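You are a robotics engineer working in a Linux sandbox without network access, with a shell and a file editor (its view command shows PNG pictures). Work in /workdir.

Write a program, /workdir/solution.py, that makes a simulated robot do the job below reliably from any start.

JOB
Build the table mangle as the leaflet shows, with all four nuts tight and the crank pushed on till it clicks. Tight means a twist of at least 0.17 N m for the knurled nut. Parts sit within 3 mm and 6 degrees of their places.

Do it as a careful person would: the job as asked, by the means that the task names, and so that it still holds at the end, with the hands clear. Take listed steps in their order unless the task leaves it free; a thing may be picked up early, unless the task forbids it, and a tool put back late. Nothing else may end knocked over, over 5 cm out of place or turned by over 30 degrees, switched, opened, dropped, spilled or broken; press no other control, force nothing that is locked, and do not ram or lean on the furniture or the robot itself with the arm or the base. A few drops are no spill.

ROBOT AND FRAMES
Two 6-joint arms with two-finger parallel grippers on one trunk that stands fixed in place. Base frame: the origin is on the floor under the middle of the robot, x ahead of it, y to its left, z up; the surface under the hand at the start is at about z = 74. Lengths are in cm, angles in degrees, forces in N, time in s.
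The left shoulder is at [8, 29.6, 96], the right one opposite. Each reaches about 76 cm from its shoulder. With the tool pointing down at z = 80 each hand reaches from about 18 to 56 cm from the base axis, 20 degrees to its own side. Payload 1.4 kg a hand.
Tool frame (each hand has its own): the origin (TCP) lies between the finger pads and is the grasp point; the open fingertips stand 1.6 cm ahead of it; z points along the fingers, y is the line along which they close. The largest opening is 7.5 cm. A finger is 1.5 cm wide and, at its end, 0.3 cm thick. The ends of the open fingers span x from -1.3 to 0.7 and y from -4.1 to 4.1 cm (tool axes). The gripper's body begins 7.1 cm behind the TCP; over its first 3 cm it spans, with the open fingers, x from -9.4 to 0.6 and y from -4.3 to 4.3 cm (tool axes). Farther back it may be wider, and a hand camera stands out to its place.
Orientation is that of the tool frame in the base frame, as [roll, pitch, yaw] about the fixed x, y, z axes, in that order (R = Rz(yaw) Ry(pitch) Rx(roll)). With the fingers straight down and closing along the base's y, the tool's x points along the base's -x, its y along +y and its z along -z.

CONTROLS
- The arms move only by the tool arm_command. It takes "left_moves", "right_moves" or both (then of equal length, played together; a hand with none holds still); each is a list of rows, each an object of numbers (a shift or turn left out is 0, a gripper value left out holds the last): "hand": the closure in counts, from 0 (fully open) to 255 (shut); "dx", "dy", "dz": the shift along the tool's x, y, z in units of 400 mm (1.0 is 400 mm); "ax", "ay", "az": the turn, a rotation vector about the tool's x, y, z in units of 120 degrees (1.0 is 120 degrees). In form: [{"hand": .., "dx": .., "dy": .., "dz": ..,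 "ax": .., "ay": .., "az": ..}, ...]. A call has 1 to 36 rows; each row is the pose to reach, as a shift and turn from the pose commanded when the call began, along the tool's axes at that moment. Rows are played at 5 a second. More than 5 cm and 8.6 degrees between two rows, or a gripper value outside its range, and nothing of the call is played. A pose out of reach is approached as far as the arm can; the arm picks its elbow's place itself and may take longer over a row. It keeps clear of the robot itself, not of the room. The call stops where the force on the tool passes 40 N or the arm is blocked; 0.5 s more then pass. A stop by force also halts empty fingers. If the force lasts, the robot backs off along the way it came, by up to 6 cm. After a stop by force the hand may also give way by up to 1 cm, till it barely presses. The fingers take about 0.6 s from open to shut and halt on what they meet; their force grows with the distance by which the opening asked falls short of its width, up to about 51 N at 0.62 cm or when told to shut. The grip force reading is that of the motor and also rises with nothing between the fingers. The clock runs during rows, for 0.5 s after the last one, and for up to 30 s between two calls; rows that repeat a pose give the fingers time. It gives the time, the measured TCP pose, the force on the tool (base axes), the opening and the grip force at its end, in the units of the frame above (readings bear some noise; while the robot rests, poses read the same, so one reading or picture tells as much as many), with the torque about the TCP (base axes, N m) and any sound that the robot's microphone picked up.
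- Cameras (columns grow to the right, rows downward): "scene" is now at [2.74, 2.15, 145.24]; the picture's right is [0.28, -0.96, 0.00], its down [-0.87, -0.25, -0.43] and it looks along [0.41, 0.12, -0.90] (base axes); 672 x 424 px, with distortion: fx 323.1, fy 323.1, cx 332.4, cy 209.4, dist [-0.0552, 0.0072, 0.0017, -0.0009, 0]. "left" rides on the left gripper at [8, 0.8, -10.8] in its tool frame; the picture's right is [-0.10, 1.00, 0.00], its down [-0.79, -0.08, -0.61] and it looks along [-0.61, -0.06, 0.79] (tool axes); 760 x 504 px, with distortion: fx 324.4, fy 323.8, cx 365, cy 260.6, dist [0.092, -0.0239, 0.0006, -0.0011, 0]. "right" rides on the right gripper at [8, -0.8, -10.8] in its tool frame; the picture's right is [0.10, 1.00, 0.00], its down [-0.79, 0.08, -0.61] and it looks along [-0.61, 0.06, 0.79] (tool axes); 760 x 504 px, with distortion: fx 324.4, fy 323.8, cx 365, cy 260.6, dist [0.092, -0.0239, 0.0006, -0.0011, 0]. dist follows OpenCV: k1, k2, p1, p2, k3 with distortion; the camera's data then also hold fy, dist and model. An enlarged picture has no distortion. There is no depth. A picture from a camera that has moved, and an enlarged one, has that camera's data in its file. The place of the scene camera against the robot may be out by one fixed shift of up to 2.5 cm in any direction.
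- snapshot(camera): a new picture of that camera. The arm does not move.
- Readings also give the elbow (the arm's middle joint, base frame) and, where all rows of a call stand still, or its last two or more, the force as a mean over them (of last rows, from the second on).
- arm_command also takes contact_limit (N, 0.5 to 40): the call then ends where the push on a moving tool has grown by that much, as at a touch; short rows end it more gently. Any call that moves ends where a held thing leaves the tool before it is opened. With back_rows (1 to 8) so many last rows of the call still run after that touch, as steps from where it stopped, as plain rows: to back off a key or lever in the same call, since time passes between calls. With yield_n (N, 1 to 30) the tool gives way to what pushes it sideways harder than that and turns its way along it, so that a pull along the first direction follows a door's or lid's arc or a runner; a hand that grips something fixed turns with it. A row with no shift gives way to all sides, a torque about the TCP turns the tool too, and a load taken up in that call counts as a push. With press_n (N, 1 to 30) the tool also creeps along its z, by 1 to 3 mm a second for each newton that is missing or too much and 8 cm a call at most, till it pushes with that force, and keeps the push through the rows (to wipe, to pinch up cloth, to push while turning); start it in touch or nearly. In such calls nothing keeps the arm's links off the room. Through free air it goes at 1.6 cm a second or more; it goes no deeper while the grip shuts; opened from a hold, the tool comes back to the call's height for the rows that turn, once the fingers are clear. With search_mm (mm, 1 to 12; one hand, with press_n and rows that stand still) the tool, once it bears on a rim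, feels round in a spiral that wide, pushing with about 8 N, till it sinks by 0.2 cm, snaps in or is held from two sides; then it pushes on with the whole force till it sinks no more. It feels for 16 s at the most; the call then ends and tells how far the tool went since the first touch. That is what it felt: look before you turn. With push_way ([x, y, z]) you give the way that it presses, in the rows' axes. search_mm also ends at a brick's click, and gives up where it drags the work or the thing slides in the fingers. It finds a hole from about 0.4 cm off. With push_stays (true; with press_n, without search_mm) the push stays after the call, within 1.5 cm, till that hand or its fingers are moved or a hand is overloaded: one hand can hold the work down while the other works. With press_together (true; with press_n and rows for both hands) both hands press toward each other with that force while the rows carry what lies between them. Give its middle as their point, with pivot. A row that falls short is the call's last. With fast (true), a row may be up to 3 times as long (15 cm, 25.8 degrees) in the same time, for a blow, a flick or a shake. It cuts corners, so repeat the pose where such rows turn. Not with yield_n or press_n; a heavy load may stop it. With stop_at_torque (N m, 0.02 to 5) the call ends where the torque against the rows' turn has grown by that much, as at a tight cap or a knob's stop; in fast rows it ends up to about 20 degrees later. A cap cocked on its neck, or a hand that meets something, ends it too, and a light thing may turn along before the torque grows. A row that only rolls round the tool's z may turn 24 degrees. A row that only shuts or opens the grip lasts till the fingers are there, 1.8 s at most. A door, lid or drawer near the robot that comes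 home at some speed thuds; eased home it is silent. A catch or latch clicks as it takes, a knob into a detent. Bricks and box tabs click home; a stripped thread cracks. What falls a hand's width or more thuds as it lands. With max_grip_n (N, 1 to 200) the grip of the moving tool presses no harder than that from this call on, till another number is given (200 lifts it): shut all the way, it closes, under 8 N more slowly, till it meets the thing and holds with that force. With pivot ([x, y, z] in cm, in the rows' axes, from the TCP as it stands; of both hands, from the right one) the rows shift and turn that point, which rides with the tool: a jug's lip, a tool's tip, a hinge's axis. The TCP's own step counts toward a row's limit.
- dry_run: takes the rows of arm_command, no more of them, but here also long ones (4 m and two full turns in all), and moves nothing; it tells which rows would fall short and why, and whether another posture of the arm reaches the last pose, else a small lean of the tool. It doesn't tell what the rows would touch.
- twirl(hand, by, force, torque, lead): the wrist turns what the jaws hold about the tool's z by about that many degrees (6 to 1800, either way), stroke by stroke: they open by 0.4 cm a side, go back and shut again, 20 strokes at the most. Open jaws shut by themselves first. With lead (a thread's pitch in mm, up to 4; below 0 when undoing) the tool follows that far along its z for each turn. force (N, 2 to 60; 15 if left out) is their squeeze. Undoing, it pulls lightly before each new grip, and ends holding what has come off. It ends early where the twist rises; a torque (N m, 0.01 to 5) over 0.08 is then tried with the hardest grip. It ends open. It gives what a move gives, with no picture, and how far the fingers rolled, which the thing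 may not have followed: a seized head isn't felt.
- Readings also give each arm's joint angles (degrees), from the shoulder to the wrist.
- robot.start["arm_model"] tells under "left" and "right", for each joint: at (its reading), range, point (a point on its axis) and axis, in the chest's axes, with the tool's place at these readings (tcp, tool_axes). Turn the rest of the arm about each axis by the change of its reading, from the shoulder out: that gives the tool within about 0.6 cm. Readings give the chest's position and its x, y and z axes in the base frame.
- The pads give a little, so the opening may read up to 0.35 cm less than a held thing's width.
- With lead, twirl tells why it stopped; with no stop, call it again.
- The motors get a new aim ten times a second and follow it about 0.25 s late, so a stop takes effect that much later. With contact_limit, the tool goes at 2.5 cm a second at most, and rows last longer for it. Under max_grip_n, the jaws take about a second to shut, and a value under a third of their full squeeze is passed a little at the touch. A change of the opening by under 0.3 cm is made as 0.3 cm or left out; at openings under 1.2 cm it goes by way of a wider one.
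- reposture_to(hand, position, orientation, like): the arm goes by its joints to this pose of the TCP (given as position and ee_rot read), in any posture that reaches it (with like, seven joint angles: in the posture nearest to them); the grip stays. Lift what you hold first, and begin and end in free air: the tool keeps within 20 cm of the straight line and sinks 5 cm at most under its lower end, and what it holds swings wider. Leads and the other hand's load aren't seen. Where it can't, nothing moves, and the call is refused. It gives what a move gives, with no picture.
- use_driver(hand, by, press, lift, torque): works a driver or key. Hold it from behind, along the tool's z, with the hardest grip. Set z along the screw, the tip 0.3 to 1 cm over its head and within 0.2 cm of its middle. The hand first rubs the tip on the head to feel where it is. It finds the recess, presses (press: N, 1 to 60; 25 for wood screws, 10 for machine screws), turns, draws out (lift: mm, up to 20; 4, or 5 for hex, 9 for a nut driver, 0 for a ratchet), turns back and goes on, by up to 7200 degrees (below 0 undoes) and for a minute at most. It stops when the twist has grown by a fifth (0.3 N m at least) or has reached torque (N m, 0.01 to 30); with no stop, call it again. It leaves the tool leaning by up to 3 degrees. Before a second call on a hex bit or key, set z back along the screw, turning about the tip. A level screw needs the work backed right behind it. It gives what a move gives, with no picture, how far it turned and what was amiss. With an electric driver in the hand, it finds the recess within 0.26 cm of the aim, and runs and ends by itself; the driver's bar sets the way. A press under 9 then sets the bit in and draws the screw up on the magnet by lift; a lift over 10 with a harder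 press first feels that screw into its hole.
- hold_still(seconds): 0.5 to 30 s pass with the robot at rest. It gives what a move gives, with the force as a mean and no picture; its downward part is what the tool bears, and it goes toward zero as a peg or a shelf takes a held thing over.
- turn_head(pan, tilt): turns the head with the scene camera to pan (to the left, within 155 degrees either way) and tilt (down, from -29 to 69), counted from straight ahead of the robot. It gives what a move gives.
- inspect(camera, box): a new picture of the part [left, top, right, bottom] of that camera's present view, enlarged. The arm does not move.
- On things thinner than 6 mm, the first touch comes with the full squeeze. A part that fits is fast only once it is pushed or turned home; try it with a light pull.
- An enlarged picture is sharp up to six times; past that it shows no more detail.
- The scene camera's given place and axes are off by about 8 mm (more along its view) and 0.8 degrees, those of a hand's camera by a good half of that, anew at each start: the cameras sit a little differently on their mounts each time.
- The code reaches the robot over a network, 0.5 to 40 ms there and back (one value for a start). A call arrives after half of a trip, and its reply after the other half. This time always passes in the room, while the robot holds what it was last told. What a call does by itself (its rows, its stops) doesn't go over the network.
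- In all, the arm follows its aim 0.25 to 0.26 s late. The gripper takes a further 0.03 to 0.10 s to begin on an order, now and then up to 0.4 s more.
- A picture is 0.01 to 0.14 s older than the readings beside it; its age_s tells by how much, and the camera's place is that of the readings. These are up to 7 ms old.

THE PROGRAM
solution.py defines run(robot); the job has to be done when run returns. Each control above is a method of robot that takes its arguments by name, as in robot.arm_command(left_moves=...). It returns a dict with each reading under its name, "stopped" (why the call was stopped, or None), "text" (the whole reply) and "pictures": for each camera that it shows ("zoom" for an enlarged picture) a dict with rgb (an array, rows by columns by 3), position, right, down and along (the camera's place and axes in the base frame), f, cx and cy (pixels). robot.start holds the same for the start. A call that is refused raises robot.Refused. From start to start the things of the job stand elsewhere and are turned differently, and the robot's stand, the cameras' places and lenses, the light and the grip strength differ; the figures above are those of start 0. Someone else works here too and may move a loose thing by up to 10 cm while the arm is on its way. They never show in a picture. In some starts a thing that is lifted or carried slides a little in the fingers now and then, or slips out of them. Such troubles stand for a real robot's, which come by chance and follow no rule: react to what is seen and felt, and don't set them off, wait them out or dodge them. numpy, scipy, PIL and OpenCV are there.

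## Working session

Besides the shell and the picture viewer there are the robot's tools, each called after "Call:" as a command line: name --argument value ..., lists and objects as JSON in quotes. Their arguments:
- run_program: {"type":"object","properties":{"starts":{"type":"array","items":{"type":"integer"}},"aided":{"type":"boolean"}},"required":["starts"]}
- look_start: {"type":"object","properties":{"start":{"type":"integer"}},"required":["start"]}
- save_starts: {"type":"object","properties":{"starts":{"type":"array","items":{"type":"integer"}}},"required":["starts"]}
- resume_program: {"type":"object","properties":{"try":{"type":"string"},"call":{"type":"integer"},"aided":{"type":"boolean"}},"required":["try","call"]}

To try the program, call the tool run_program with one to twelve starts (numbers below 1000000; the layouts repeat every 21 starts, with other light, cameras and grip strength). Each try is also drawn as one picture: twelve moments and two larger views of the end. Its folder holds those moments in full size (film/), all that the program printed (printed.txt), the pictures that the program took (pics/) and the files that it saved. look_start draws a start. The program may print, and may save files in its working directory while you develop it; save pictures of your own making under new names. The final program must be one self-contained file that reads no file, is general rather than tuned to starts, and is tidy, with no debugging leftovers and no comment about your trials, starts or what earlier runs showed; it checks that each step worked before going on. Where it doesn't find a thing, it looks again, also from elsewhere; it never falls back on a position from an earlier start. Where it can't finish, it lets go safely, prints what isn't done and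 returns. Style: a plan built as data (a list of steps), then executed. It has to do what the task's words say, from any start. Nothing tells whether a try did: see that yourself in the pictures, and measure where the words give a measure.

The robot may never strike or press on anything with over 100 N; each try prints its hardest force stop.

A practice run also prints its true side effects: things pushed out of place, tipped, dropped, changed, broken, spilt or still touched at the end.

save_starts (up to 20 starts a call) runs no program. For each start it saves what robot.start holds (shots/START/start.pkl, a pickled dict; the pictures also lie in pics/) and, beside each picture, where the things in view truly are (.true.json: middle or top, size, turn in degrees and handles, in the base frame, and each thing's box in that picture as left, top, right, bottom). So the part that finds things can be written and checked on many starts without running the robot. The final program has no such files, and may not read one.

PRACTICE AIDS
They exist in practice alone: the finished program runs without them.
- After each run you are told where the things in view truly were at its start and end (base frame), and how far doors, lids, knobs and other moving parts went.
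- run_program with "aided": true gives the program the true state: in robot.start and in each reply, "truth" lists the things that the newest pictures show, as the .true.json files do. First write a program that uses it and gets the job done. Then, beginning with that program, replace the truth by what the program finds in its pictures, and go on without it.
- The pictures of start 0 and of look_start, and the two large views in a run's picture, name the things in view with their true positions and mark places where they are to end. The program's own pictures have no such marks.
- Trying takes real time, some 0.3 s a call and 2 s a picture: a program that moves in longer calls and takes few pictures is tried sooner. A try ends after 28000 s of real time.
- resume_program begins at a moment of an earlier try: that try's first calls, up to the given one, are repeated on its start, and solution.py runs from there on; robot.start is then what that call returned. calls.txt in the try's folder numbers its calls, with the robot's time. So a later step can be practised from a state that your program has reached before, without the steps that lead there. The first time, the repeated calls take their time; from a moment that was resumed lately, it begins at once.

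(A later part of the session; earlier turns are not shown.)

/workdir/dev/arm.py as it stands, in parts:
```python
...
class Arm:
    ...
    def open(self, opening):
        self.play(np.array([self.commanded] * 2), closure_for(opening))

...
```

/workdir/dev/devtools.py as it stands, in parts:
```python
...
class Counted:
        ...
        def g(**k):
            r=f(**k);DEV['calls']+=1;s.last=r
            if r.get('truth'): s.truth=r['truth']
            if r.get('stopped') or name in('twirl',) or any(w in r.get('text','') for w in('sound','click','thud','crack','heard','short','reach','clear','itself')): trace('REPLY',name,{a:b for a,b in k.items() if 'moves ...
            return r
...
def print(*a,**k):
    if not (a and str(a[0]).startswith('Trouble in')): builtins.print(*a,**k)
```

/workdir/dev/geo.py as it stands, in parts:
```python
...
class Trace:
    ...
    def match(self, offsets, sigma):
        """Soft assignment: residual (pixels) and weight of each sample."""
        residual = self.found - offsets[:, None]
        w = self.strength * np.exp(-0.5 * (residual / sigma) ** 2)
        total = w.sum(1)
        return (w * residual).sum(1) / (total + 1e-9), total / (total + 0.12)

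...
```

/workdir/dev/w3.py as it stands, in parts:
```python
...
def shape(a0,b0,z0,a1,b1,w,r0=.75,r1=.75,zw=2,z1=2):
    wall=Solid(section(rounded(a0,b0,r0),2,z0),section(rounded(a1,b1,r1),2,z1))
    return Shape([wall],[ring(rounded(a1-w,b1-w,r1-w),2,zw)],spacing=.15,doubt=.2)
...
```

```bash
cd /workdir; for s in 143 45 88; do echo "== $s"; grep -E "STEP|TROUBLE|FAILED" runs/059_start$s/log.txt | cut -c1-110 | awk '{k=$2" "$3" "$4" "$5" "$6" "$7" "$8; if (k!=p) print; p=k}' | tail -42; done
```

```text
== 143
c128 STEP 0 set_up frame
c161 TROUBLE the left arm was stopped: it would meet the robot itself
c185 STEP 1 fit drip pan
c233 STEP 2 fit wooden bearing
c272 STEP 3 fit wooden bearing
c310 STEP 4 fit drive roller
c346 STEP 5 fit top roller
c383 STEP 6 turn frame
c384 STEP 7 fit brass bearing
c420 STEP 8 fit brass bearing
c457 STEP 9 fit spring
c492 STEP 10 fit spring
c495 TROUBLE the spring lies otherwise than it seemed
c623 STEP 11 fit top rail
c653 STEP 12 fit knurled nut
c688 STEP 13 tighten knurled nut
c760 STEP 14 fit knurled nut
c791 TROUBLE the knurled nut has missed its pin
c793 TROUBLE no free way for the left arm
c839 STEP 15 tighten knurled nut
c907 STEP 16 fit knurled nut
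c935 TROUBLE the knurled nut has missed its pin
c1000 STEP 17 tighten knurled nut
c1073 STEP 18 fit knurled nut
c1112 STEP 19 tighten knurled nut
c1180 STEP 20 fit feed board
c1280 STEP 21 fit feed board
c1309 TROUBLE the left arm was stopped: stopped in row 5 (left hand): the held thing left the tool; the comman
c1354 STEP 22 fit crank
c1360 TROUBLE the crank is no longer where it was
c1748 TROUBLE the crank does not go in
c2158 TROUBLE the crank does not sit in its place
c2158 TROUBLE the crank is out of reach
c2170 FAILED 22 the crank is out of reach
== 45
c110 STEP 0 set_up frame
c255 TROUBLE the left arm was stopped: it would meet the robot itself
c302 STEP 1 fit drip pan
c349 STEP 2 fit wooden bearing
c386 STEP 3 fit wooden bearing
c439 STEP 4 fit drive roller
c475 STEP 5 fit top roller
c489 TROUBLE a straight move leaves the reach of the arm
c492 TROUBLE the left arm was stopped: stopped in row 9 (left hand): the force on the tool passed its limit at
c538 STEP 6 turn frame
c539 STEP 7 fit brass bearing
c577 STEP 8 fit brass bearing
c580 TROUBLE the brass bearing lies otherwise than it seemed
c593 TROUBLE the right arm was stopped: stopped in row 4 (right hand): the held thing left the tool; the comma
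c613 TROUBLE no grip is to be had on the brass bearing
c678 TROUBLE no brass bearing is to be seen
c695 TROUBLE the brass bearing does not sit in its place
c741 TROUBLE no brass bearing is to be seen
c758 TROUBLE the brass bearing does not sit in its place
c805 TROUBLE no brass bearing is to be seen
c823 TROUBLE the brass bearing does not sit in its place
c868 TROUBLE no brass bearing is to be seen
c885 TROUBLE the brass bearing does not sit in its place
c931 TROUBLE no brass bearing is to be seen
c949 TROUBLE the brass bearing does not sit in its place
c994 TROUBLE no brass bearing is to be seen
c1011 TROUBLE the brass bearing does not sit in its place
c1056 TROUBLE no brass bearing is to be seen
c1075 TROUBLE the brass bearing does not sit in its place
c1121 TROUBLE no brass bearing is to be seen
c1138 TROUBLE the brass bearing does not sit in its place
c1183 TROUBLE no brass bearing is to be seen
c1200 TROUBLE the brass bearing does not sit in its place
c1245 TROUBLE no brass bearing is to be seen
c1262 TROUBLE the brass bearing does not sit in its place
c1262 FAILED 8 the brass bearing does not sit in its place
== 88
c299 STEP 3 fit wooden bearing
c358 STEP 4 fit drive roller
c394 STEP 5 fit top roller
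c427 STEP 6 turn frame
c428 STEP 7 fit brass bearing
c488 STEP 8 fit brass bearing
c546 STEP 9 fit spring
c581 STEP 10 fit spring
c620 STEP 11 fit top rail
c685 STEP 12 fit knurled nut
c743 STEP 13 tighten knurled nut
c808 STEP 14 fit knurled nut
c855 TROUBLE the knurled nut does not sit in its place
c947 STEP 15 tighten knurled nut
c1015 STEP 16 fit knurled nut
c1138 STEP 17 tighten knurled nut
c1206 STEP 18 fit knurled nut
c1256 TROUBLE no knurled nut is to be seen
c1273 TROUBLE the knurled nut does not sit in its place
c1321 TROUBLE no knurled nut is to be seen
c1338 TROUBLE the knurled nut does not sit in its place
c1383 TROUBLE no knurled nut is to be seen
c1400 TROUBLE the knurled nut does not sit in its place
c1443 TROUBLE no knurled nut is to be seen
c1460 TROUBLE the knurled nut does not sit in its place
c1506 TROUBLE no knurled nut is to be seen
c1523 TROUBLE the knurled nut does not sit in its place
c1568 TROUBLE no knurled nut is to be seen
c1586 TROUBLE the knurled nut does not sit in its place
c1631 TROUBLE no knurled nut is to be seen
c1648 TROUBLE the knurled nut does not sit in its place
c1696 TROUBLE no knurled nut is to be seen
c1713 TROUBLE the knurled nut does not sit in its place
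c1760 TROUBLE no knurled nut is to be seen
c1777 TROUBLE the knurled nut does not sit in its place
c1822 TROUBLE no knurled nut is to be seen
c1840 TROUBLE the knurled nut does not sit in its place
c1887 TROUBLE no knurled nut is to be seen
c1904 TROUBLE the knurled nut does not sit in its place
c1950 TROUBLE no knurled nut is to be seen
c1967 TROUBLE the knurled nut does not sit in its place
c1967 FAILED 18 the knurled nut does not sit in its place
```

```bash
cd /workdir; for s in 133 121 85; do echo "== $s"; grep -E "TROUBLE|FAILED" runs/059_start$s/log.txt | cut -c1-110; grep STATE runs/059_start$s/log.txt | tail -1; done; ls runs/059_start107 | head -30; cat dev/u1.py
```

```text
== 133
c253 TROUBLE the left arm was stopped: it would meet the robot itself
c1533 TROUBLE the crank is no longer where it was
c1803 TROUBLE a part does not stay where it is pushed
c1893 STATE 25 t=3539 real=4536 cpu=570 MB=555
== 121
c528 TROUBLE the left arm was stopped: stopped in row 4 (left hand): the held thing left the tool; the command
c1420 STATE 25 t=2427 real=3502 cpu=337 MB=452
== 85
c140 TROUBLE the drip pan is no longer where it was
c242 TROUBLE the left arm was stopped: it would meet the robot itself
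c589 TROUBLE the brass bearing lies otherwise than it seemed
c697 TROUBLE a straight move leaves the reach of the arm
c705 TROUBLE the fingers met something on their way round the spring
c713 TROUBLE the fingers met something on their way round the spring
c723 TROUBLE the fingers met something on their way round the spring
c731 TROUBLE the fingers met something on their way round the spring
c762 TROUBLE the spring is no longer where it was
c784 TROUBLE the spring lies otherwise than it seemed
c886 TROUBLE the left arm does not get where it is sent
c966 TROUBLE the left arm does not get where it is sent
c977 TROUBLE the spring lies otherwise than it seemed
c1324 TROUBLE the left arm was stopped: stopped in row 3 (left hand): the arm was blocked (forearm on somethin
c1582 TROUBLE the feed board is out of reach
c1681 TROUBLE no grip is to be had on the feed board
c1697 TROUBLE the feed board is out of reach
c1720 TROUBLE the feed board is no longer where it was
c1759 TROUBLE a straight move leaves the reach of the arm
c1812 TROUBLE no grip is to be had on the crank
c2019 TROUBLE no free way for the left arm
c2045 TROUBLE no free way for the left arm
c2069 TROUBLE no free way for the left arm
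c2158 STATE 25 t=3852 real=5004 cpu=693 MB=744
calls.txt
dbg
film
film.png
log.txt
pics
printed.txt
rec.pkl
solution.py
state_0.pkl
state_fail.pkl
state_map.pkl
import builtins
from h1 import *
class R: start={}
def st(path):
    shop=load_state(path,R)
    for a in shop.arms: a.reply={a.side+'_width':7.5}
    return shop
def rec(run):
    return pickle.load(open('/workdir/runs/'+run+'/rec.pkl','rb'))
def why(arm,q,relief,opening=7.5,margin=0.):
    T,balls=arm.pose(q),chain(arm.side,q)[1];_,fp,bp=hand(opening)
    def sl(X,r,ab=None): return float((X[...,2]-(r if ab is None else ab)-relief.under(X,r)).min())
    mine=np.concatenate([balls,apply(T,HAND_BALLS)],-2)
    return dict(f=sl(apply(T,fp),.1+margin),b=sl(balls,4.2+min(margin,1)),h=sl(apply(T,bp),.35+margin+min(margin,.25),.3+margin),lim=np.minimum(q-RANGES[:,0],RANGES[:,1]-q).min(),shy=np.linalg.norm(mine[:,None]-arm.other.balls(),axis=-1).min())
```

```bash
cd /workdir; W=190 ./L 059_start45 577 680 ' (sided|room|rest|side|rock|stroke|lower|ERR|small|drag|wiggle) ' | head -60; grep -E "^(59[0-5]) " runs/059_start45/calls.txt | cut -c1-200; echo; W=190 ./L 059_start88 1206 1275 ' (sided|room|rest|side|rock|stroke|lower|ERR|drag|wiggle) ' | head -40; grep -E "missing|legs knurled" runs/059_start88/log.txt | cut -c1-150 | head -50
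```

```text
c577 STATE 7 t=1075 real=1409 cpu=279 MB=407
c577 STEP 8 fit brass
c577 legs brass 2 left leans -30.01 60 [21.01 -1.76 75.47] [28.00 55.00 73.95]
c580 refine brass .51 [.05 .31 -.05] .13 #180
c580 confirm brass .35 .65 brass bearing .76 6.00
c580 TROUBLE the brass lies otherwise than it seemed
c580 legs brass 3 right leans -15.02 -15.00 [19.89 -1.16 75.47] [34.00 -25.14 75.47]
c586 refine brass .77 [-.04 -.51 .02] .22 #181
c586 confirm brass .64 .77 brass bearing .66 .02
c589 refine brass .74 [0 -.04 .03] .19 #182
c591 gripped brass 2.75 55.70 [-.01 .06 -.01 -.02 -.02 .11]
c593 REPLY arm_command {} t: 1105.4 | stops so far: 4, the hardest at 45 N | stopped in row 4 (right hand): the held thing left the tool; the commanded pose is now the measured one
c593 TROUBLE the right arm was stopped: stopped in row 4 (right hand): the held thing left the tool; the commanded pose is now the measured one
c597 missing #183
c597 nudge brass left [0 8.00 0] [-.80 -4.97 1.18] [-.32 -.18 -.93] False
c604 refine brass .82 [.09 .32 .03] .39 #184
c604 confirm brass .68 .49
c608 nudged [.06 7.81 .22] [1.40 -3.40 6.90]
c613 missing #185
c613 TROUBLE no grip is to be had on the brass
c614 REPLY dry_run {} every row is in reach
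c615 nudge brass left [0 8.00 0] [.32 -3.85 .87] [-.16 -.06 -.99] False
c619 refine brass .84 [-.16 -.05 .03] .28 #186
c619 confirm brass .79 1.00 brass bearing .80 .05
c623 REPLY arm_command {'contact_limit': 25.0} t: 1167.5 | heard: thud | stops so far: 4, the hardest at 45 N
c623 nudged [-.21 9.20 -.38] [-.60 .40 .40]
c627 missing brass #187
c627 TROUBLE no grip is to be had on the brass
c643 missing brass #188
c647 small
c647 missing brass #189
c650 small
c650 missing brass #190
c654 missing brass #191
c659 small
c659 missing brass #192
c662 small
c662 missing brass #193
c665 small
c665 missing brass #194
c669 small
c669 missing brass #195
c672 missing brass #196
c675 small
c675 missing brass #197
c678 missing brass #198
c678 TROUBLE no brass is to be seen
590 1101.2 s arm_command
591 1102.8 s arm_command
592 1104.1 s arm_command
593 1105.4 s arm_command
594 1106.8 s arm_command
595 1106.8 s inspect

c1206 STATE 17 t=2063 real=3151 cpu=285 MB=514
c1206 STEP 18 fit nut
c1221 small
c1221 missing nut #386
c1224 small
c1224 missing nut #387
c1227 small
c1227 missing nut #388
c1230 small
c1230 missing nut #389
c1233 small
c1233 missing nut #390
c1238 small
c1238 missing nut #391
c1241 small
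c1241 missing nut #392
c1245 small
c1245 missing nut #393
c1249 small
c1249 missing nut #394
c1252 small
c1252 missing nut #395
c1256 small
c1256 missing nut #396
c1256 TROUBLE no nut is to be seen
c1261 frame .66 [-.04 -.01 .11 .38 -.08 -.04] merits [373.05 370.83 372.54 373.07 372.65] #397
c1261 fitted nut .23 [-.63 -.70 -.91 -.86 .18 0] #399
c1261 verify .23 (-.89 .93 .87)
c1266 frame .67 [0 .04 -.09 0 .10 -.18] merits [374.13 373.96 363.61 373.86 373.83] #400
c1266 fitted nut .24 [-.78 -.60 -.56 -.10 -.03 0] #402
c1266 verify .24 (-.55 .99 .11)
c1271 frame .61 [-.12 -.08 .11 .15 -.02 .27] merits [335.60 314.41 335.00 333.38 335.22] #403
c1271 fitted nut .22 [-1.08 -.06 -.65 .51 .31 0] #405
c1271 verify .22 (-.63 1.08 .60)
c1273 small
c1273 missing nut #406
c1273 TROUBLE the nut does not sit in its place
c110 missing #18
c685 legs knurled nut 1 left leans 15.01 14.70 [25.98 -11.62 75.73] [39.63 8.60 94.76]
c808 legs knurled nut 1 left leans -15.00 -14.20 [20.70 -20.64 74.80] [34.46 11.11 94.83]
c855 missing knurled nut #300
c870 missing knurled nut #301
c875 missing knurled nut #302
c878 missing knurled nut #303
c882 missing knurled nut #304
c887 missing knurled nut #305
c890 missing knurled nut #306
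c893 missing knurled nut #307
c896 missing knurled nut #308
c900 missing knurled nut #309
c904 missing knurled nut #310
c907 missing knurled nut #311
c907 legs knurled nut 1 left leans -15.00 -14.61 [30.71 -19.26 75.73] [34.52 11.30 94.83]
c1030 missing knurled nut #339
c1033 missing knurled nut #340
c1036 missing knurled nut #341
c1039 missing knurled nut #342
c1042 missing knurled nut #343
c1045 missing knurled nut #344
c1048 missing knurled nut #345
c1051 missing knurled nut #346
c1054 missing knurled nut #347
c1057 missing knurled nut #348
c1060 missing knurled nut #349
c1060 legs knurled nut 2 right leans -0.01 -0.00 [37.79 -31.12 74.80] [24.00 7.00 74.00]
c1077 legs knurled nut 1 left leans 15.00 14.46 [24.00 7.00 74.80] [50.38 31.42 94.65]
c1221 missing knurled nut #386
c1224 missing knurled nut #387
c1227 missing knurled nut #388
c1230 missing knurled nut #389
c1233 missing knurled nut #390
c1238 missing knurled nut #391
c1241 missing knurled nut #392
c1245 missing knurled nut #393
c1249 missing knurled nut #394
c1252 missing knurled nut #395
c1256 missing knurled nut #396
c1273 missing knurled nut #406
c1289 missing knurled nut #407
c1293 missing knurled nut #408
c1296 missing knurled nut #409
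c1299 missing knurled nut #410
c1302 missing knurled nut #411
c1305 missing knurled nut #412
c1308 missing knurled nut #413
c1311 missing knurled nut #414
c1315 missing knurled nut #415
```

View /workdir/runs/059_start88/film.png

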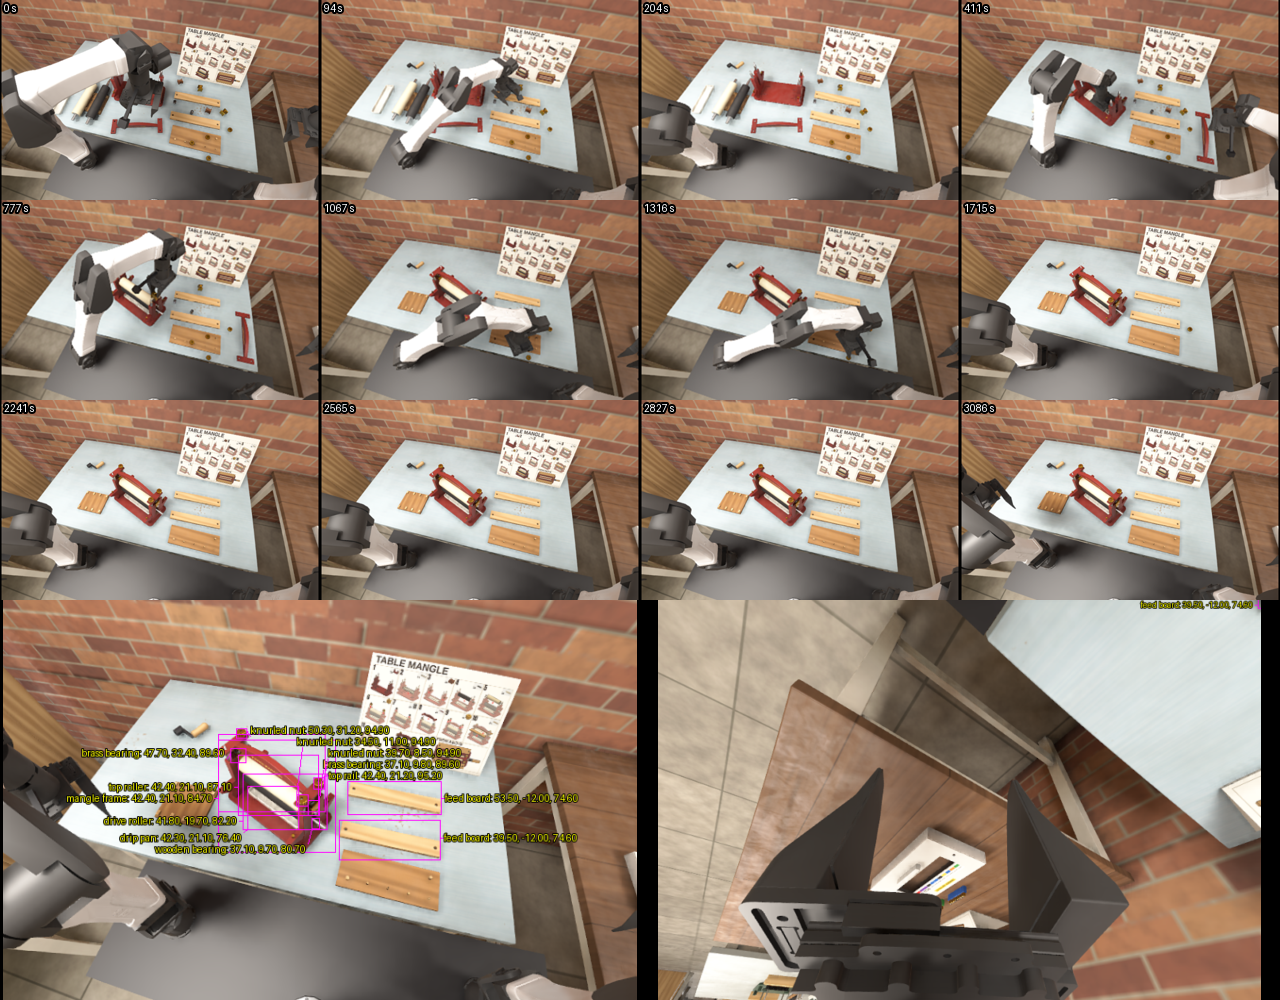

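```bash
cd /workdir; W=190 ./L 059_start88 808 856 ' (sided|room|rest|side|rock|stroke|ERR|drag|frame) ' | head -60; echo; W=170 ./L 059_start143 1354 1460 ' (sided|room|rest|side|rock|stroke|ERR|drag|frame|small) ' | head -70
```

```text
c808 STATE 13 t=1311 real=1747 cpu=226 MB=514
c808 STEP 14 fit nut
c808 legs nut 1 left leans -15.00 -14.20 [20.70 -20.64 74.80] [34.46 11.11 94.83]
c811 refine nut .70 [.10 .13 .01] .18 #280
c811 collar True .03
c811 confirm nut .76 1.00 knurled nut .77 .08
c811 collar True .04
c814 refine nut .72 [.03 .03 .03] .06 #281
c816 gripped nut 2.23 57.00 [.14 0 -.06 .17 .45 -.18]
c822 held nut .62 [.02 -.01 .08 0 .86 -.01] #282
c823 align nut 1.95 .17 [.15 .08 1.76 -.28 .73 .50] 
c827 held nut .61 [.02 -.02 .09 -.05 .62 -.02] #285
c828 align nut 1.05 .04 [.06 -.16 1.17 -.03 -.08 .70] 
c829 lower .15 [0 -.07 .37 .02 -.05 .18] [-.20 -.90 4.50]
c830 lower -.02 [-.06 -.10 .34 -.06 .25 .21] [-1.40 -1.40 7.80]
c832 held nut .62 [.03 -.02 .09 -.03 .43 -.02] #288
c833 in? [.01 -.22 .37 .03 .55 .24]
c834 wiggle nut [.15 .78 .03 1.02 .34 .15] [-.40 -1.10 8.50]
c835 wiggle nut [.38 -.31 .08 -1.88 .80 .12] [.50 -3.20 4.50]
c837 stud .27 [-3.50 -1.60 14.60]
c839 REPLY arm_command {} t: 1348.8 | heard: thud
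c840 REPLY arm_command {} t: 1349.9 | heard: thud
c843 fitted nut .23 [-1.56 -.16 -.61 -.22 -.37 0] #293
c843 verify .23 (-.60 1.57 .43)
c848 fitted nut .29 [-.96 -.06 -.56 .75 .16 0] #296
c848 verify .29 (-.55 .96 .76)
c853 fitted nut .27 [-.14 -1.08 -.59 .39 -.70 0] #299
c853 verify .27 (-.57 1.10 .80)
c855 small
c855 missing nut #300
c855 TROUBLE the nut does not sit in its place

c1354 STATE 21 t=2344 real=3475 cpu=390 MB=1146
c1354 STEP 22 fit crank
c1354 legs crank 2 left leans -30.02 -30 [9.34 86.38 75.31] [-9.72 83.84 75.28]
c1360 refine crank .15 [-.65 -.04 0] 9.60 #472
c1360 refine crank .14 [-3.54 .13 0] 2.08 #473
c1360 confirm crank .16 .99
c1360 TROUBLE the crank is no longer where it was
c1372 small
c1372 missing #474
c1372 legs crank 2 left leans -9.98 -10 [-4.42 50.58 75.30] [-2.33 67.83 75.28]
c1375 refine crank .08 [-.93 -.86 0] 3.67 #475
c1375 refine crank .09 [-.73 -.66 0] 2.05 #476
c1375 confirm crank .02 1.00
c1375 TROUBLE the crank is no longer where it was
c1387 small
c1387 missing crank #477
c1387 fallen crank .24 .33 [-5.07 46.18 74.97] #478
c1390 small
c1390 missing #479
c1390 nudge crank left [0 8.00 0] [1.54 -.70 .56] [-.15 .46 -.88] False
c1395 refine crank .07 [-1.51 -1.61 0] 3.17 #480
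c1395 refine crank .09 [-2.92 -2.32 0] 2.23 #481
c1395 confirm crank .10 .99
c1395 TROUBLE the crank is no longer where it was
c1408 small
c1408 missing crank #482
c1408 fallen crank 0 0 [14.15 29.60 75.25] #483
c1411 small
c1411 missing #484
c1411 nudge crank left [3.86 1.04 0] [.63 .81 .74] [.12 -.32 -.94] False
c1416 refine crank .03 [-.43 -1.01 .03] 1.51 #485
c1416 refine crank .10 [-4.12 -2.13 .01] 4.42 #486
c1416 confirm crank .02 1.00
c1416 TROUBLE the crank is no longer where it was
c1417 REPLY dry_run {} every row is in reach
c1431 small
c1431 missing #487
c1431 nudge crank left [-9.90 -9.90 0] [-4.04 -2.81 1.51] [.23 .89 -.41] True
c1435 refine crank .02 [.36 1.13 .07] .21 #488
c1435 refine crank .03 [2.88 2.44 .01] 10.33 #489
c1435 confirm crank 0 1.00
c1435 TROUBLE the crank is no longer where it was
c1448 small
c1448 missing #490
c1448 legs crank 2 left leans -9.99 -10 [-4.20 50.49 75.29] [-4.33 69.83 75.28]
c1451 refine crank .09 [-.55 -1.14 -.02] 3.10 #491
c1451 refine crank .08 [-1.35 -.30 -.01] 2.99 #492
c1451 confirm crank .02 1.00
c1451 TROUBLE the crank is no longer where it was
```

```bash
cd /workdir; W=170 ./L 059_start143 1740 1800 ' (sided|room|rest|side|rock|stroke|ERR|drag|frame|small) ' | head -36; echo ...; W=170 ./L 059_start143 2110 2175 ' (sided|room|rest|side|rock|stroke|ERR|drag|frame|small) ' | head -36; grep -E "crank end|roller end" runs/059_start143/log.txt
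```

```text
c1741 lower 1.55 [1.90 .06 0 -.26 .62 -.54] [2.00 -3.00 -.20]
c1746 lower 1.55 [1.94 .11 0 -.27 .57 -.35] [2.10 -2.40 .10]
c1748 TROUBLE the crank does not go in
c1751 held crank .41 [.19 .01 -.34 -.03 2.78 -.02] #636
c1754 legs crank 1 left leans 5.00 5.47 [54.00 32.00 75.28] [43.02 37.93 82.12]
c1757 refine crank .54 [-.12 -.07 .07] .27 #637
c1757 confirm crank .42 .99
c1760 refine crank .54 [.01 -.16 -.04] .15 #638
c1762 gripped crank 2.52 50.70 [-.12 .02 .10 -.27 -.08 -.09]
c1766 held crank .53 [.12 .01 -.17 0 .27 -.03] #639
c1767 held crank .52 [.11 .01 -.14 -.02 .01 -.01] #642
c1767 align crank 3.85 .28 [3.75 .18 -.49 -1.70 .10 1.08] 
c1770 held crank .54 [.12 .02 -.16 .02 .24 -.06] #645
c1771 align crank 2.45 .19 [2.66 -.07 0 .20 -.03 .50] 
c1774 held crank .55 [.12 .02 -.16 .02 .26 -.07] #648
c1775 align crank 2.45 .04 [2.54 -.06 -.06 .02 -.29 .36] 
c1776 lower 1.55 [1.76 -.09 -.11 -.18 .02 -.51] [-2.70 -3.00 2.70]
c1777 lower .65 [1.13 .01 -.11 -.08 .28 -1.06] [-2.30 -3.80 -.30]
c1780 held crank .52 [.12 .01 -.15 .06 -.67 -.09] #651
c1781 held crank .51 [.09 0 -.09 .07 -1.11 .01] #654
c1781 align crank 3.40 .32 [3.28 -.16 -.04 .44 -.07 .77] 
c1784 held crank .52 [.11 .01 -.12 .13 -.94 -.03] #657
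c1785 align crank 2.45 .17 [2.59 .09 -.17 -.01 -.42 .14] 
c1788 held crank .54 [.11 .01 -.12 .14 -.91 -.03] #660
c1789 align crank 2.45 .04 [2.54 .03 .01 .26 .06 .10] 
c1790 lower 1.55 [1.99 .08 .03 -.36 .52 -1.30] [-1.40 -4.20 .30]
c1795 lower 1.55 [1.85 .07 -.03 -.27 .39 -.75] [-.30 -3.00 1.70]
c1800 lower 1.55 [2.06 .08 .01 -.26 .44 -1.25] [2.90 -2.00 -2.50]
...
c2112 held crank .58 [-.15 .02 -.14 -.02 .43 .01] #795
c2113 held crank .48 [-.22 0 -.02 .06 -.14 .17] #798
c2113 align crank 3.32 .36 [3.10 .17 .10 .04 -.44 .08] 
c2116 held crank .55 [-.19 .01 -.07 .14 .16 .12] #801
c2117 align crank 2.45 .19 [2.71 .14 -.03 -.21 -.26 .30] 
c2120 held crank .56 [-.19 0 -.06 .16 .14 .13] #804
c2121 align crank 2.45 .06 [2.61 .07 .11 .19 -.31 .02] 
c2122 lower 1.55 [1.65 .03 -.06 -.04 -.03 -.15] [1.90 -2.00 0]
c2123 lower .65 [1.50 .10 -.04 -.26 .93 -1.76] [4.00 -6.70 2.80]
c2126 held crank .57 [-.15 .01 -.14 .05 -.11 .08] #807
c2127 held crank .46 [-.25 -.01 -.01 .11 -.43 .22] #810
c2127 align crank 3.30 .22 [3.21 -.12 .19 .41 -.01 .01] 
c2130 held crank .53 [-.20 0 -.04 .28 -.42 .13] #813
c2131 align crank 2.45 .20 [2.64 .08 .05 -.21 -.14 .71] 
c2134 held crank .53 [-.19 0 -.05 .27 -.39 .12] #816
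c2135 align crank 2.45 .06 [2.46 .01 .08 .41 -.22 .11] 
c2136 lower 1.55 [1.65 .01 -.05 -.02 .15 -.12] [-2.90 -.30 -.50]
c2137 lower .65 [1.45 .09 -.07 -.31 1.01 -1.55] [2.20 -5.20 2.00]
c2142 lower 1.55 [1.59 .07 -.06 -.18 .11 .09] [1.10 -1.60 -1.00]
c2143 lower .65 [.76 .12 -.07 -.22 .10 -.25] [-1.00 -.80 -1.60]
c2144 lower .38 [.57 .11 -.03 -.33 .18 -.33] [1.50 -.20 -1.70]
c2145 held crank .53 [-.18 .01 -.08 .15 -.59 .04] #819
c2146 in? [.71 -.03 -.02 -.32 -.08 -.17]
c2150 fitted crank .39 [1.00 .11 -.18 .12 4.88 -2.80] #824
c2150 verify .39 (1.13 .55 5.63)
c2154 fitted crank .47 [1.06 .07 -.06 .13 6.28 -2.45] #827
c2154 verify .47 (1.21 .53 6.74)
c2158 fitted crank .48 [1.06 .08 -.08 .16 6.33 -2.87] #830
c2158 verify .48 (1.21 .55 6.95)
c2158 TROUBLE the crank does not sit in its place
c2158 TROUBLE the crank is out of reach
c2170 small
c2170 missing #831
c2170 TROUBLE the crank is out of reach
c2170 TROUBLE the crank is out of reach
c2170 TROUBLE the crank is out of reach
c184 crank end [37.95 52.84 108.49] [30.00 2.55 0.59] 1.00
c184 roller end 0.00 30.00
c184 crank end [37.95 52.84 -71.51] [4.74 1.26 1.18] 1.00
c184 roller end 0.00 7.18
c383 crank end [37.99 53.03 -71.31] [4.79 1.36 1.32] 1.00
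```

```bash
cd /workdir; ls runs | cut -d_ -f1 | uniq -c | awk '$1>=7{printf "%s:%s ",$2,$1}'; echo; python3 - <<'E'
import glob,os,re,time,collections
B=collections.defaultdict(list)
for d in sorted(glob.glob('runs/*_start*')):
    B[d[5:8]].append(d)
for b,ds in B.items():
    if len(ds)>=8 or int(b)>=54:
        out=[]
        for d in ds:
            fs=glob.glob(d+'/pics/*')+glob.glob(d+'/dbg/*')
            if not fs: continue
            ts=[os.path.getmtime(f) for f in fs]
            try:
                l=[x for x in open(d+'/log.txt') if 'STATE' in x][-1];m=re.match(r'c(\d+).*real=(\d+)',l);r='%s/%s'%(m[2],m[1])
            except Exception: r=''
            out.append((min(ts),max(ts),r))
        t0=min(o[0] for o in out)
        print(b,len(ds),[(int(a-t0),int(c-t0),r) for a,c,r in sorted(out)])
E
```

```text
013:10 031:12 044:8 046:8 047:8 051:10 052:7 053:7 054:7 055:7 058:7 059:7 Traceback (most recent call last):
  File "<stdin>", line 16, in <module>
ValueError: min() iterable argument is empty
```

```bash
cd /workdir; python3 - <<'E'
import glob,re
import numpy as np
rows=[]
num=lambda s:[float(x) for x in re.findall(r'-?\d+\.\d+',s)]
for f in sorted(glob.glob('runs/05[2-9]_*/log.txt')):
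    cur=None
    for l in open(f):
        if ' align knurled' in l: cur={'w':[]}
        if cur is None: continue
        if ' lower ' in l: cur['low']=num(l)
        if ' in? ' in l: cur['in']=num(l)
        if ' wiggle knurled' in l: cur['w'].append(num(l))
        if ' stud ' in l and 'TROUBLE' not in l: cur['stud']=num(l)
        if 'thud' in l: cur['thud']=1
        if (' verify ' in l or 'TROUBLE' in l) and cur['w']:
            rows.append((f[5:18],l.split()[0],cur,l.strip()[6:50]));cur=None
def line(r):
    c=r[2];return '%s %s low z%.2f F%.1f in %s w %s stud %s %s | %s'%(r[0],r[1],c['low'][3],c['low'][-1],c['in'][:3],[(w[0],w[1],w[2]) for w in c['w']],c.get('stud',[None])[::3],'THUD' if c.get('thud') else '',r[3])
print(len(rows))
ok=[r for r in rows if 'stud' in r[2]]
print('stud pct',np.percentile([r[2]['stud'][0] for r in ok],[0,5,25,50,75,90,95,98,100]))
print('in pct',np.percentile([r[2]['in'][2] for r in ok],[0,5,25,50,75,90,95,98,100]))
print('low pct',np.percentile([r[2]['low'][3] for r in ok],[0,5,25,50,75,90,95,98,100]))
print('wig span',np.percentile([r[2]['w'][0][1]-r[2]['w'][1][1] for r in ok],[0,5,25,50,75,90,95,98,100]))
for r in rows:
    c=r[2]
    if 'stud' not in c or c.get('thud') or c['stud'][0]>0.1 or c['low'][3]>0.2 or c['w'][0][1]-c['w'][1][1]>1.05: print(line(r))
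E
grep -n "def feel" -A32 dev/arm.py; grep -n "^NUT" -B2 -A8 dev/parts.py
```

```text
138
stud pct [-0.34   -0.2755 -0.22   -0.15   -0.1    -0.06   -0.0245  0.0226  0.27  ]
in pct [-0.17   -0.13   -0.0275  0.01    0.08    0.18    0.2255  0.2984  0.4   ]
low pct [-0.22   -0.0855 -0.0175  0.02    0.06    0.142   0.21    0.2826  0.39  ]
wig span [0.28   0.34   0.4225 0.565  0.6875 0.771  0.8055 0.8284 1.09  ]
052_start63/l c1127 low z0.21 F5.5 in [-0.12, -0.09, 0.36] w [(-0.03, 1.15, 0.18), (0.16, -1.07, 0.38)] stud [None]  | TROUBLE the knurled nut has missed its pin
052_start63/l c1312 low z0.34 F1.9 in [-0.06, -0.16, 0.23] w [(0.1, 1.16, -0.01), (0.11, -0.09, 0.08)] stud [None]  | TROUBLE the knurled nut has missed its pin
052_start63/l c1349 low z0.24 F1.7 in [-0.03, -0.03, 0.34] w [(-0.19, 0.75, 0.05), (-0.1, -1.08, 0.07)] stud [None]  | TROUBLE the knurled nut has missed its pin
052_start69/l c990 low z0.21 F0.2 in [0.05, 0.01, 0.22] w [(-0.11, 0.32, 0.12), (0.11, -0.22, 0.07)] stud [-0.23, 6.9]  | erify 0.60 (-0.30 0.13 0.52)
052_start69/l c1238 low z0.21 F0.3 in [0.27, -0.03, 0.23] w [(0.01, 0.36, 0.14), (-0.08, -0.32, 0.1)] stud [-0.13, 11.5]  | verify 0.71 (0.02 0.05 0.34)
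052_start81/l c1107 low z-0.04 F0.9 in [-0.68, -0.06, -0.03] w [(-0.17, 1.31, -0.02), (0.02, -0.98, 0.06)] stud [None]  | TROUBLE the knurled nut has missed its pin
053_start84/l c1143 low z0.29 F2.3 in [-0.04, 0.05, 0.15] w [(-0.12, 1.02, 0.08), (-0.46, 0.04, 0.0)] stud [None]  | TROUBLE the knurled nut has missed its pin
054_start105/ c892 low z0.30 F6.3 in [-0.1, 0.08, 0.34] w [(0.05, 0.59, 0.07), (0.2, -0.96, 0.15)] stud [None]  | ROUBLE the knurled nut has missed its pin
055_start122/ c995 low z0.26 F-0.1 in [0.28, -0.05, 0.25] w [(-0.01, 0.4, 0.04), (-0.03, -0.35, 0.11)] stud [0.01, 6.7]  | erify 0.70 (0.07 0.03 1.03)
058_start112/ c1102 low z0.23 F0.5 in [0.02, -0.07, 0.27] w [(-0.1, 0.48, 0.22), (-0.09, -0.19, 0.12)] stud [-0.09, 11.8]  | verify 0.74 (-0.00 0.04 0.65)
058_start82/l c999 low z0.27 F2.6 in [-0.05, 0.06, 0.31] w [(-0.13, 0.08, 0.14), (-0.08, -0.46, 0.17)] stud [-0.26, 5.4]  | erify 0.61 (-0.32 0.08 0.31)
059_start133/ c1142 low z0.30 F5.0 in [-0.03, -0.03, -0.03] w [(0.12, 0.3, -0.04), (-0.12, -0.32, 0.05)] stud [-0.16, 12.6]  | verify 0.78 (-0.01 0.01 0.32)
059_start143/ c791 low z0.02 F0.2 in [-0.11, 0.04, -0.14] w [(0.06, 1.14, -0.01), (-0.02, -1.26, -0.01)] stud [None]  | ROUBLE the knurled nut has missed its pin
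059_start143/ c935 low z0.35 F7.3 in [0.13, 0.02, 0.28] w [(-0.09, 0.87, 0.04), (-0.29, -0.23, 0.31)] stud [None]  | ROUBLE the knurled nut has missed its pin
059_start88/l c843 low z0.34 F7.8 in [0.01, -0.22, 0.37] w [(0.15, 0.78, 0.03), (0.38, -0.31, 0.08)] stud [0.27, 14.6] THUD | erify 0.23 (-0.60 1.57 0.43)
059_start88/l c946 low z0.39 F5.4 in [-0.04, -0.32, 0.4] w [(0.02, 0.76, 0.03), (-0.01, 0.13, 0.09)] stud [-0.26, 4.0]  | erify 0.60 (-0.32 0.15 0.64)
234:    def feel(self, T, step=0.5, limit=16.):
235-        """A slow straight move that ends at a touch. Returns whether it went all the way."""
236-        return not self.glide([T @ inv(twist(self.sag))] * 2, step, contact_limit=limit)
237-
238-    def strain(self, T, force):
239-        """How far the joints give, in degrees, when the tool pushes with some force at a pose."""
240-        q = self.joints(T)[0][..., None, :]
241-        levers = (chain(self.side, q + np.eye(6) / 2)[0] - chain(self.side, q - np.eye(6) / 2)[0])[..., :3, 3]
242-        return np.degrees(np.degrees(levers @ force) / 100 / JOINT_STIFFNESS)
243-
244-    def push(self, T, *forces):
245-        """Holds the tool at a pose while it pushes with one force after another. Returns why it stopped, or None."""
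246-        q = self.joints(T)[0]
247-        stops = [solve_joints(self.side, self.commanded)[0]] + [q + self.strain(T, force) for force in forces]
248-        rows = np.vstack([line_of(a, b, (0.3, 0.3, 0.3, 2, 2, 2))[1:] for a, b in zip(stops, stops[1:])] + [stops[-1]] * 2)
249-        return self.play(chain(self.side, rows)[0])
250-
251-    def learn_sag(self):
252-        excess = untwist(inv(self.aim) @ self.T) - self.sag
253-        size = np.linalg.norm(excess[:3]) + 15 * np.linalg.norm(excess[3:])
254-        self.sag = self.sag + excess * size ** 2 / (size ** 2 + 0.3 ** 2)
255-
256-    def travel(self, T, relief, opening=None):
257-        """Goes to a pose round everything on the table."""
258-        load = None if self.held is None else apply(self.in_hand, self.held.kind.skin)
259-        if not self.free(solve_joints(self.side, self.commanded)[0], relief, self.opening, 0., load, shy=False):
260-            self.back_off(relief)
261-        goal, room = self.joints(T)
262-        start = solve_joints(self.side, self.commanded)[0]
263-        closing = [] if opening is None else np.arange(opening, self.opening - 0.5)
264-        if len(closing) and all(self.free(start, relief, width, 0.6, shy=False) for width in closing):
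265-            self.open(opening)
266-        width = self.opening if opening is None else max(opening, self.opening)
160-RAIL = Kind('top rail', 1, rail_shape(), 'red', HALF_TURN,
161-            pinches([(x, y, 2.7) for x, y in ALONG], STRAIGHT, 1.45, SOME_LEAN))
162:NUT = Kind('knurled nut', 4, nut_shape(), 'brass', ABOUT_Z,
163-           pinches([(0, 0, 1.1)], STRAIGHT, 2.35, (*range(-120, 136, 15), 8, 22, 48.5), (0.6, 0.85)) +
164-           pinches([(0, 0, 0.7), (0, 0, 0.45)], STRAIGHT, 2.35, (*range(150, 226, 15), 229), (0.85,)),
165-           [(0, 0, 1), (0.47, 0, 0.88), (0.75, 0, 0.66), (1, 0, 0), (0, 0, -1)])
166-BOARD = Kind('feed board', 2, board_shape(), 'pine', HALF_TURN,
167-             pinches([(x, y, 0.75) for x, y in ALONG], STRAIGHT, 4.8, SOME_LEAN, (0.95, 1.25)))
168-CRANK = Kind('crank', 1, crank_shape(), 'black', [np.eye(4)],
169-             [g for a in (90, -90) for flip in HALF_TURN for g in
170-              pinches([(x, 0, -5.7) for x in (6.2, 5, 8)], turn_x(a) @ flip, 2.3, SOME_LEAN, (0.6,))], [(0, 1, 0), (0, -1, 0)])
```

```bash
cd /workdir; python3 - <<'E'
import glob,os,re,time,collections
B=collections.defaultdict(list)
for d in sorted(glob.glob('runs/*_start*')):
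    B[d[5:8]].append(d)
prev=None
for b,ds in B.items():
    ends=[os.path.getmtime(d+'/calls.txt') for d in ds if os.path.exists(d+'/calls.txt')]
    if not ends: continue
    if (len(ds)>=8 and int(b)>30) or int(b)>=52:
        out=[]
        for d in ds:
            try:
                l=[x for x in open(d+'/log.txt') if 'STATE' in x][-1];m=re.match(r'c(\d+).*real=(\d+)',l);r=(int(m[2]),int(m[1]))
            except Exception: r=(0,0)
            out.append((int(os.path.getmtime(d+'/calls.txt')-prev),)+r)
        print(b,len(ds),sorted(out))
    prev=max(ends)
E
sed -n 1,114p dev/space.py
```

```text
031 12 [(0, 0, 0), (0, 0, 0), (0, 590, 90), (0, 610, 93), (0, 615, 88), (0, 619, 90), (0, 636, 94), (0, 658, 92), (0, 687, 113), (0, 687, 121), (0, 718, 90), (0, 737, 93)]
044 8 [(0, 983, 302), (0, 1402, 540), (0, 3886, 1329), (0, 4444, 1481), (0, 4566, 1589), (0, 4959, 1777), (0, 5873, 2402), (0, 7317, 3392)]
046 8 [(0, 596, 115), (0, 4877, 1598), (0, 4992, 1730), (0, 5331, 1629), (0, 5727, 2018), (0, 6277, 2150), (0, 6933, 2447), (0, 7385, 3391)]
047 8 [(0, 1264, 343), (0, 4924, 1704), (0, 5226, 1710), (0, 6063, 1930), (0, 6084, 1948), (0, 6136, 2072), (0, 6264, 2023), (0, 6839, 2320)]
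052 7 [(0, 600, 162), (0, 3376, 1241), (0, 4126, 1588), (0, 4516, 1625), (0, 4870, 1838), (0, 4959, 1765), (0, 5735, 2490)]
053 7 [(0, 573, 173), (0, 3966, 1473), (0, 4373, 1620), (0, 4392, 1557), (0, 4740, 1883), (0, 4782, 1807), (0, 4916, 2063)]
054 7 [(0, 634, 194), (0, 3629, 1445), (0, 4527, 1980), (0, 4671, 2113), (0, 4807, 2103), (0, 4852, 2083), (0, 4910, 2736)]
055 7 [(0, 719, 268), (0, 1712, 793), (0, 2715, 1477), (0, 2942, 1214), (0, 3869, 1620), (0, 4280, 1789), (0, 5710, 2920)]
056 1 [(0, 0, 0)]
057 3 [(0, 0, 0), (0, 0, 0), (0, 0, 0)]
058 7 [(0, 3454, 1430), (0, 3514, 1463), (0, 3603, 1509), (0, 4022, 1712), (0, 4104, 2011), (0, 4250, 1790), (0, 4394, 1839)]
059 7 [(0, 1282, 510), (0, 2567, 1263), (0, 3502, 1420), (0, 4442, 1968), (0, 4536, 1893), (0, 4878, 2171), (0, 5004, 2158)]
from parts import *

# ---------------------------------------------------------------- free space

CELL, CORNER, CELLS = 0.2, np.array([-40., -90.]), (720, 1040)
ROBOT_BODY = Shape([box(-4, 16, -42, 42, 79, 85)] + [cone(2, foot(side)[:2], 4.5, 4.5, 85, 99) for side in SIDES])
# The room that the robot keeps its hands out of.
TRUNK_BOTTOM, TRUNK_TOP = 79., 85.875
ROBOT_BULK = Shape([box(-5, 16, -42.6, 42.6, TRUNK_BOTTOM, TRUNK_TOP), cone(2, (0, 0), 5, 5, 85, 152)] +
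                   [cone(2, foot(side)[:2], 6.1, 6.1, 85, 101.5) for side in SIDES])


def cell_of(X):
    ij = np.round((X[..., :2] - CORNER) / CELL).astype(int)
    return np.clip(ij[..., 0], 0, CELLS[0] - 1), np.clip(ij[..., 1], 0, CELLS[1] - 1)


def stamp(heights, shape, T):
    """Raises a height map to the top of a shape."""
    for solid in shape.solids:
        corners = apply(T, solid.corners)
        (i0, i1), (j0, j1) = cell_of(np.array([corners.min(0) - CELL, corners.max(0) + CELL]))
        x, y = np.ogrid[i0:i1 + 1, j0:j1 + 1]
        top, bottom = np.inf, -np.inf
        for a, b, c, d in solid.planes @ inv(T):
            z = (CELL / 2 * math.hypot(a, b) - d - a * (x * CELL + CORNER[0]) - b * (y * CELL + CORNER[1]))
            if c >= 0:
                top = np.minimum(top, z / max(c, 1e-6))
            else:
                bottom = np.maximum(bottom, z / min(c, -1e-6))
        top = np.where(top >= bottom, np.minimum(top, corners[:, 2].max()), 0)
        heights[i0:i1 + 1, j0:j1 + 1] = np.maximum(heights[i0:i1 + 1, j0:j1 + 1], top)


def disc(radius):
    n = int(radius + 0.5)
    return (np.hypot(*np.ogrid[-n:n + 1, -n:n + 1]) <= radius + 0.3).astype(np.uint8)


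class Relief:
    """Height map of the table, the robot's trunk and some shapes."""

    def __init__(self, items, trunk=True):
        self.heights = np.full(CELLS, TABLE, np.float32)
        for shape, T in items + [(ROBOT_BULK, np.eye(4))] * trunk:
            stamp(self.heights, shape, T)
        self._swollen = {}

    def under(self, X, radius):
        """The greatest height within a radius of each point."""
        pool = 1 if radius < 1.5 else 4
        if radius not in self._swollen:
            heights = self.heights.reshape(CELLS[0] // pool, pool, -1, pool).max((1, 3))
            self._swollen[radius] = cv2.dilate(heights, disc(radius / CELL / pool))
        i, j = cell_of(X)
        return self._swollen[radius][i // pool, j // pool]

    def clear(self, X, radius, above=None):
        """Whether balls about the points (last but one axis) all stay above the relief, or between the table and the trunk."""
        z, heights = X[..., 2], self.under(X, radius)
        heights[(heights == TRUNK_TOP) & (z < TRUNK_BOTTOM - 1 - radius)] = TABLE
        return (z - (radius if above is None else above) > heights).all(-1)


def line_of(a, b, pace):
    """Steps from a to b, both included, none longer than pace in any coordinate."""
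    return np.linspace(a, b, max(1, math.ceil(np.max(np.abs(b - a) / pace))) + 1)


def find_route(a, b, free, pace, spread, rng, tries=500):
    """Corners of a short route from a to b along which free holds, or None."""
    def open_between(p, q):
        steps = line_of(p, q, pace)[1:-1]
        return not len(steps) or (free(steps[::3]).all() and free(steps).all())

    def length(route):
        return np.linalg.norm(np.diff(route, axis=0) / pace, axis=1).sum()

    if open_between(a, b):
        return [a, b]
    trees = [([a], [0]), ([b], [0])]
    for n in range(tries):
        centres = a + rng.uniform(-0.1, 1.1, (24, 1)) * (b - a)
        samples = centres + rng.normal(size=centres.shape) * spread * (0.3 + min(1.5, n / 60))
        samples = samples[free(samples)]
        if not len(samples):
            continue
        joined = []
        for nodes, parents in trees:
            nearest = np.argsort(np.linalg.norm((np.array(nodes) - samples[0]) / pace, axis=1))[:2]
            parent = next((k for k in nearest if open_between(nodes[k], samples[0])), None)
            if parent is not None:
                nodes.append(samples[0])
                parents.append(parent)
                branch, k = [samples[0]], parent
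                while k:
                    branch, k = branch + [nodes[k]], parents[k]
                joined.append(branch + [nodes[0]])
        if len(joined) == 2:
            route = joined[0][::-1] + joined[1][1:]
            break
    else:
        return None
    for _ in range(40):
        if len(route) == 2:
            break
        k = rng.integers(1, len(route) - 1)
        middle = route[k] + rng.uniform(0.1, 0.6) * (route[k - 1] + rng.uniform() * (route[k + 1] - route[k - 1]) - route[k])
        for shorter in (route[:k] + route[k + 1:], route[:k] + [middle] + route[k + 1:]):
            changed = shorter[k - 1:k + 1 + len(shorter) - len(route) + 1]
            if length(shorter) < length(route) and all(map(open_between, changed, changed[1:])):
                route = shorter
                break
    return route
```

```bash
cd /workdir; ls runs/059_start45/dbg | sed -n 178,190p; python3 - <<'E'
import cv2,glob,numpy as np
ims=[]
for n in (181,183,184,185,186,187):
    f=[g for g in glob.glob('runs/059_start45/dbg/*') if int(''.join(c for c in g.split('/')[-1].split('_')[0].split('.')[0] if c.isdigit()))==n and g[-3:] in('png','jpg')]
    im=cv2.imread(f[0]);s=min(600/im.shape[1],400/im.shape[0]);im=cv2.resize(im,None,fx=s,fy=s);o=np.zeros((400,600,3),np.uint8);o[:im.shape[0],:im.shape[1]]=im[:400,:600];ims.append(o)
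cv2.imwrite('/tmp/m45.png',np.vstack([np.hstack(ims[:3]),np.hstack(ims[3:])]))
E
```

```text
089.pkl
090.jpg
090.pkl
091.jpg
091.pkl
092.jpg
092.pkl
093.jpg
093.pkl
094.jpg
094.pkl
095.jpg
095.pkl
```

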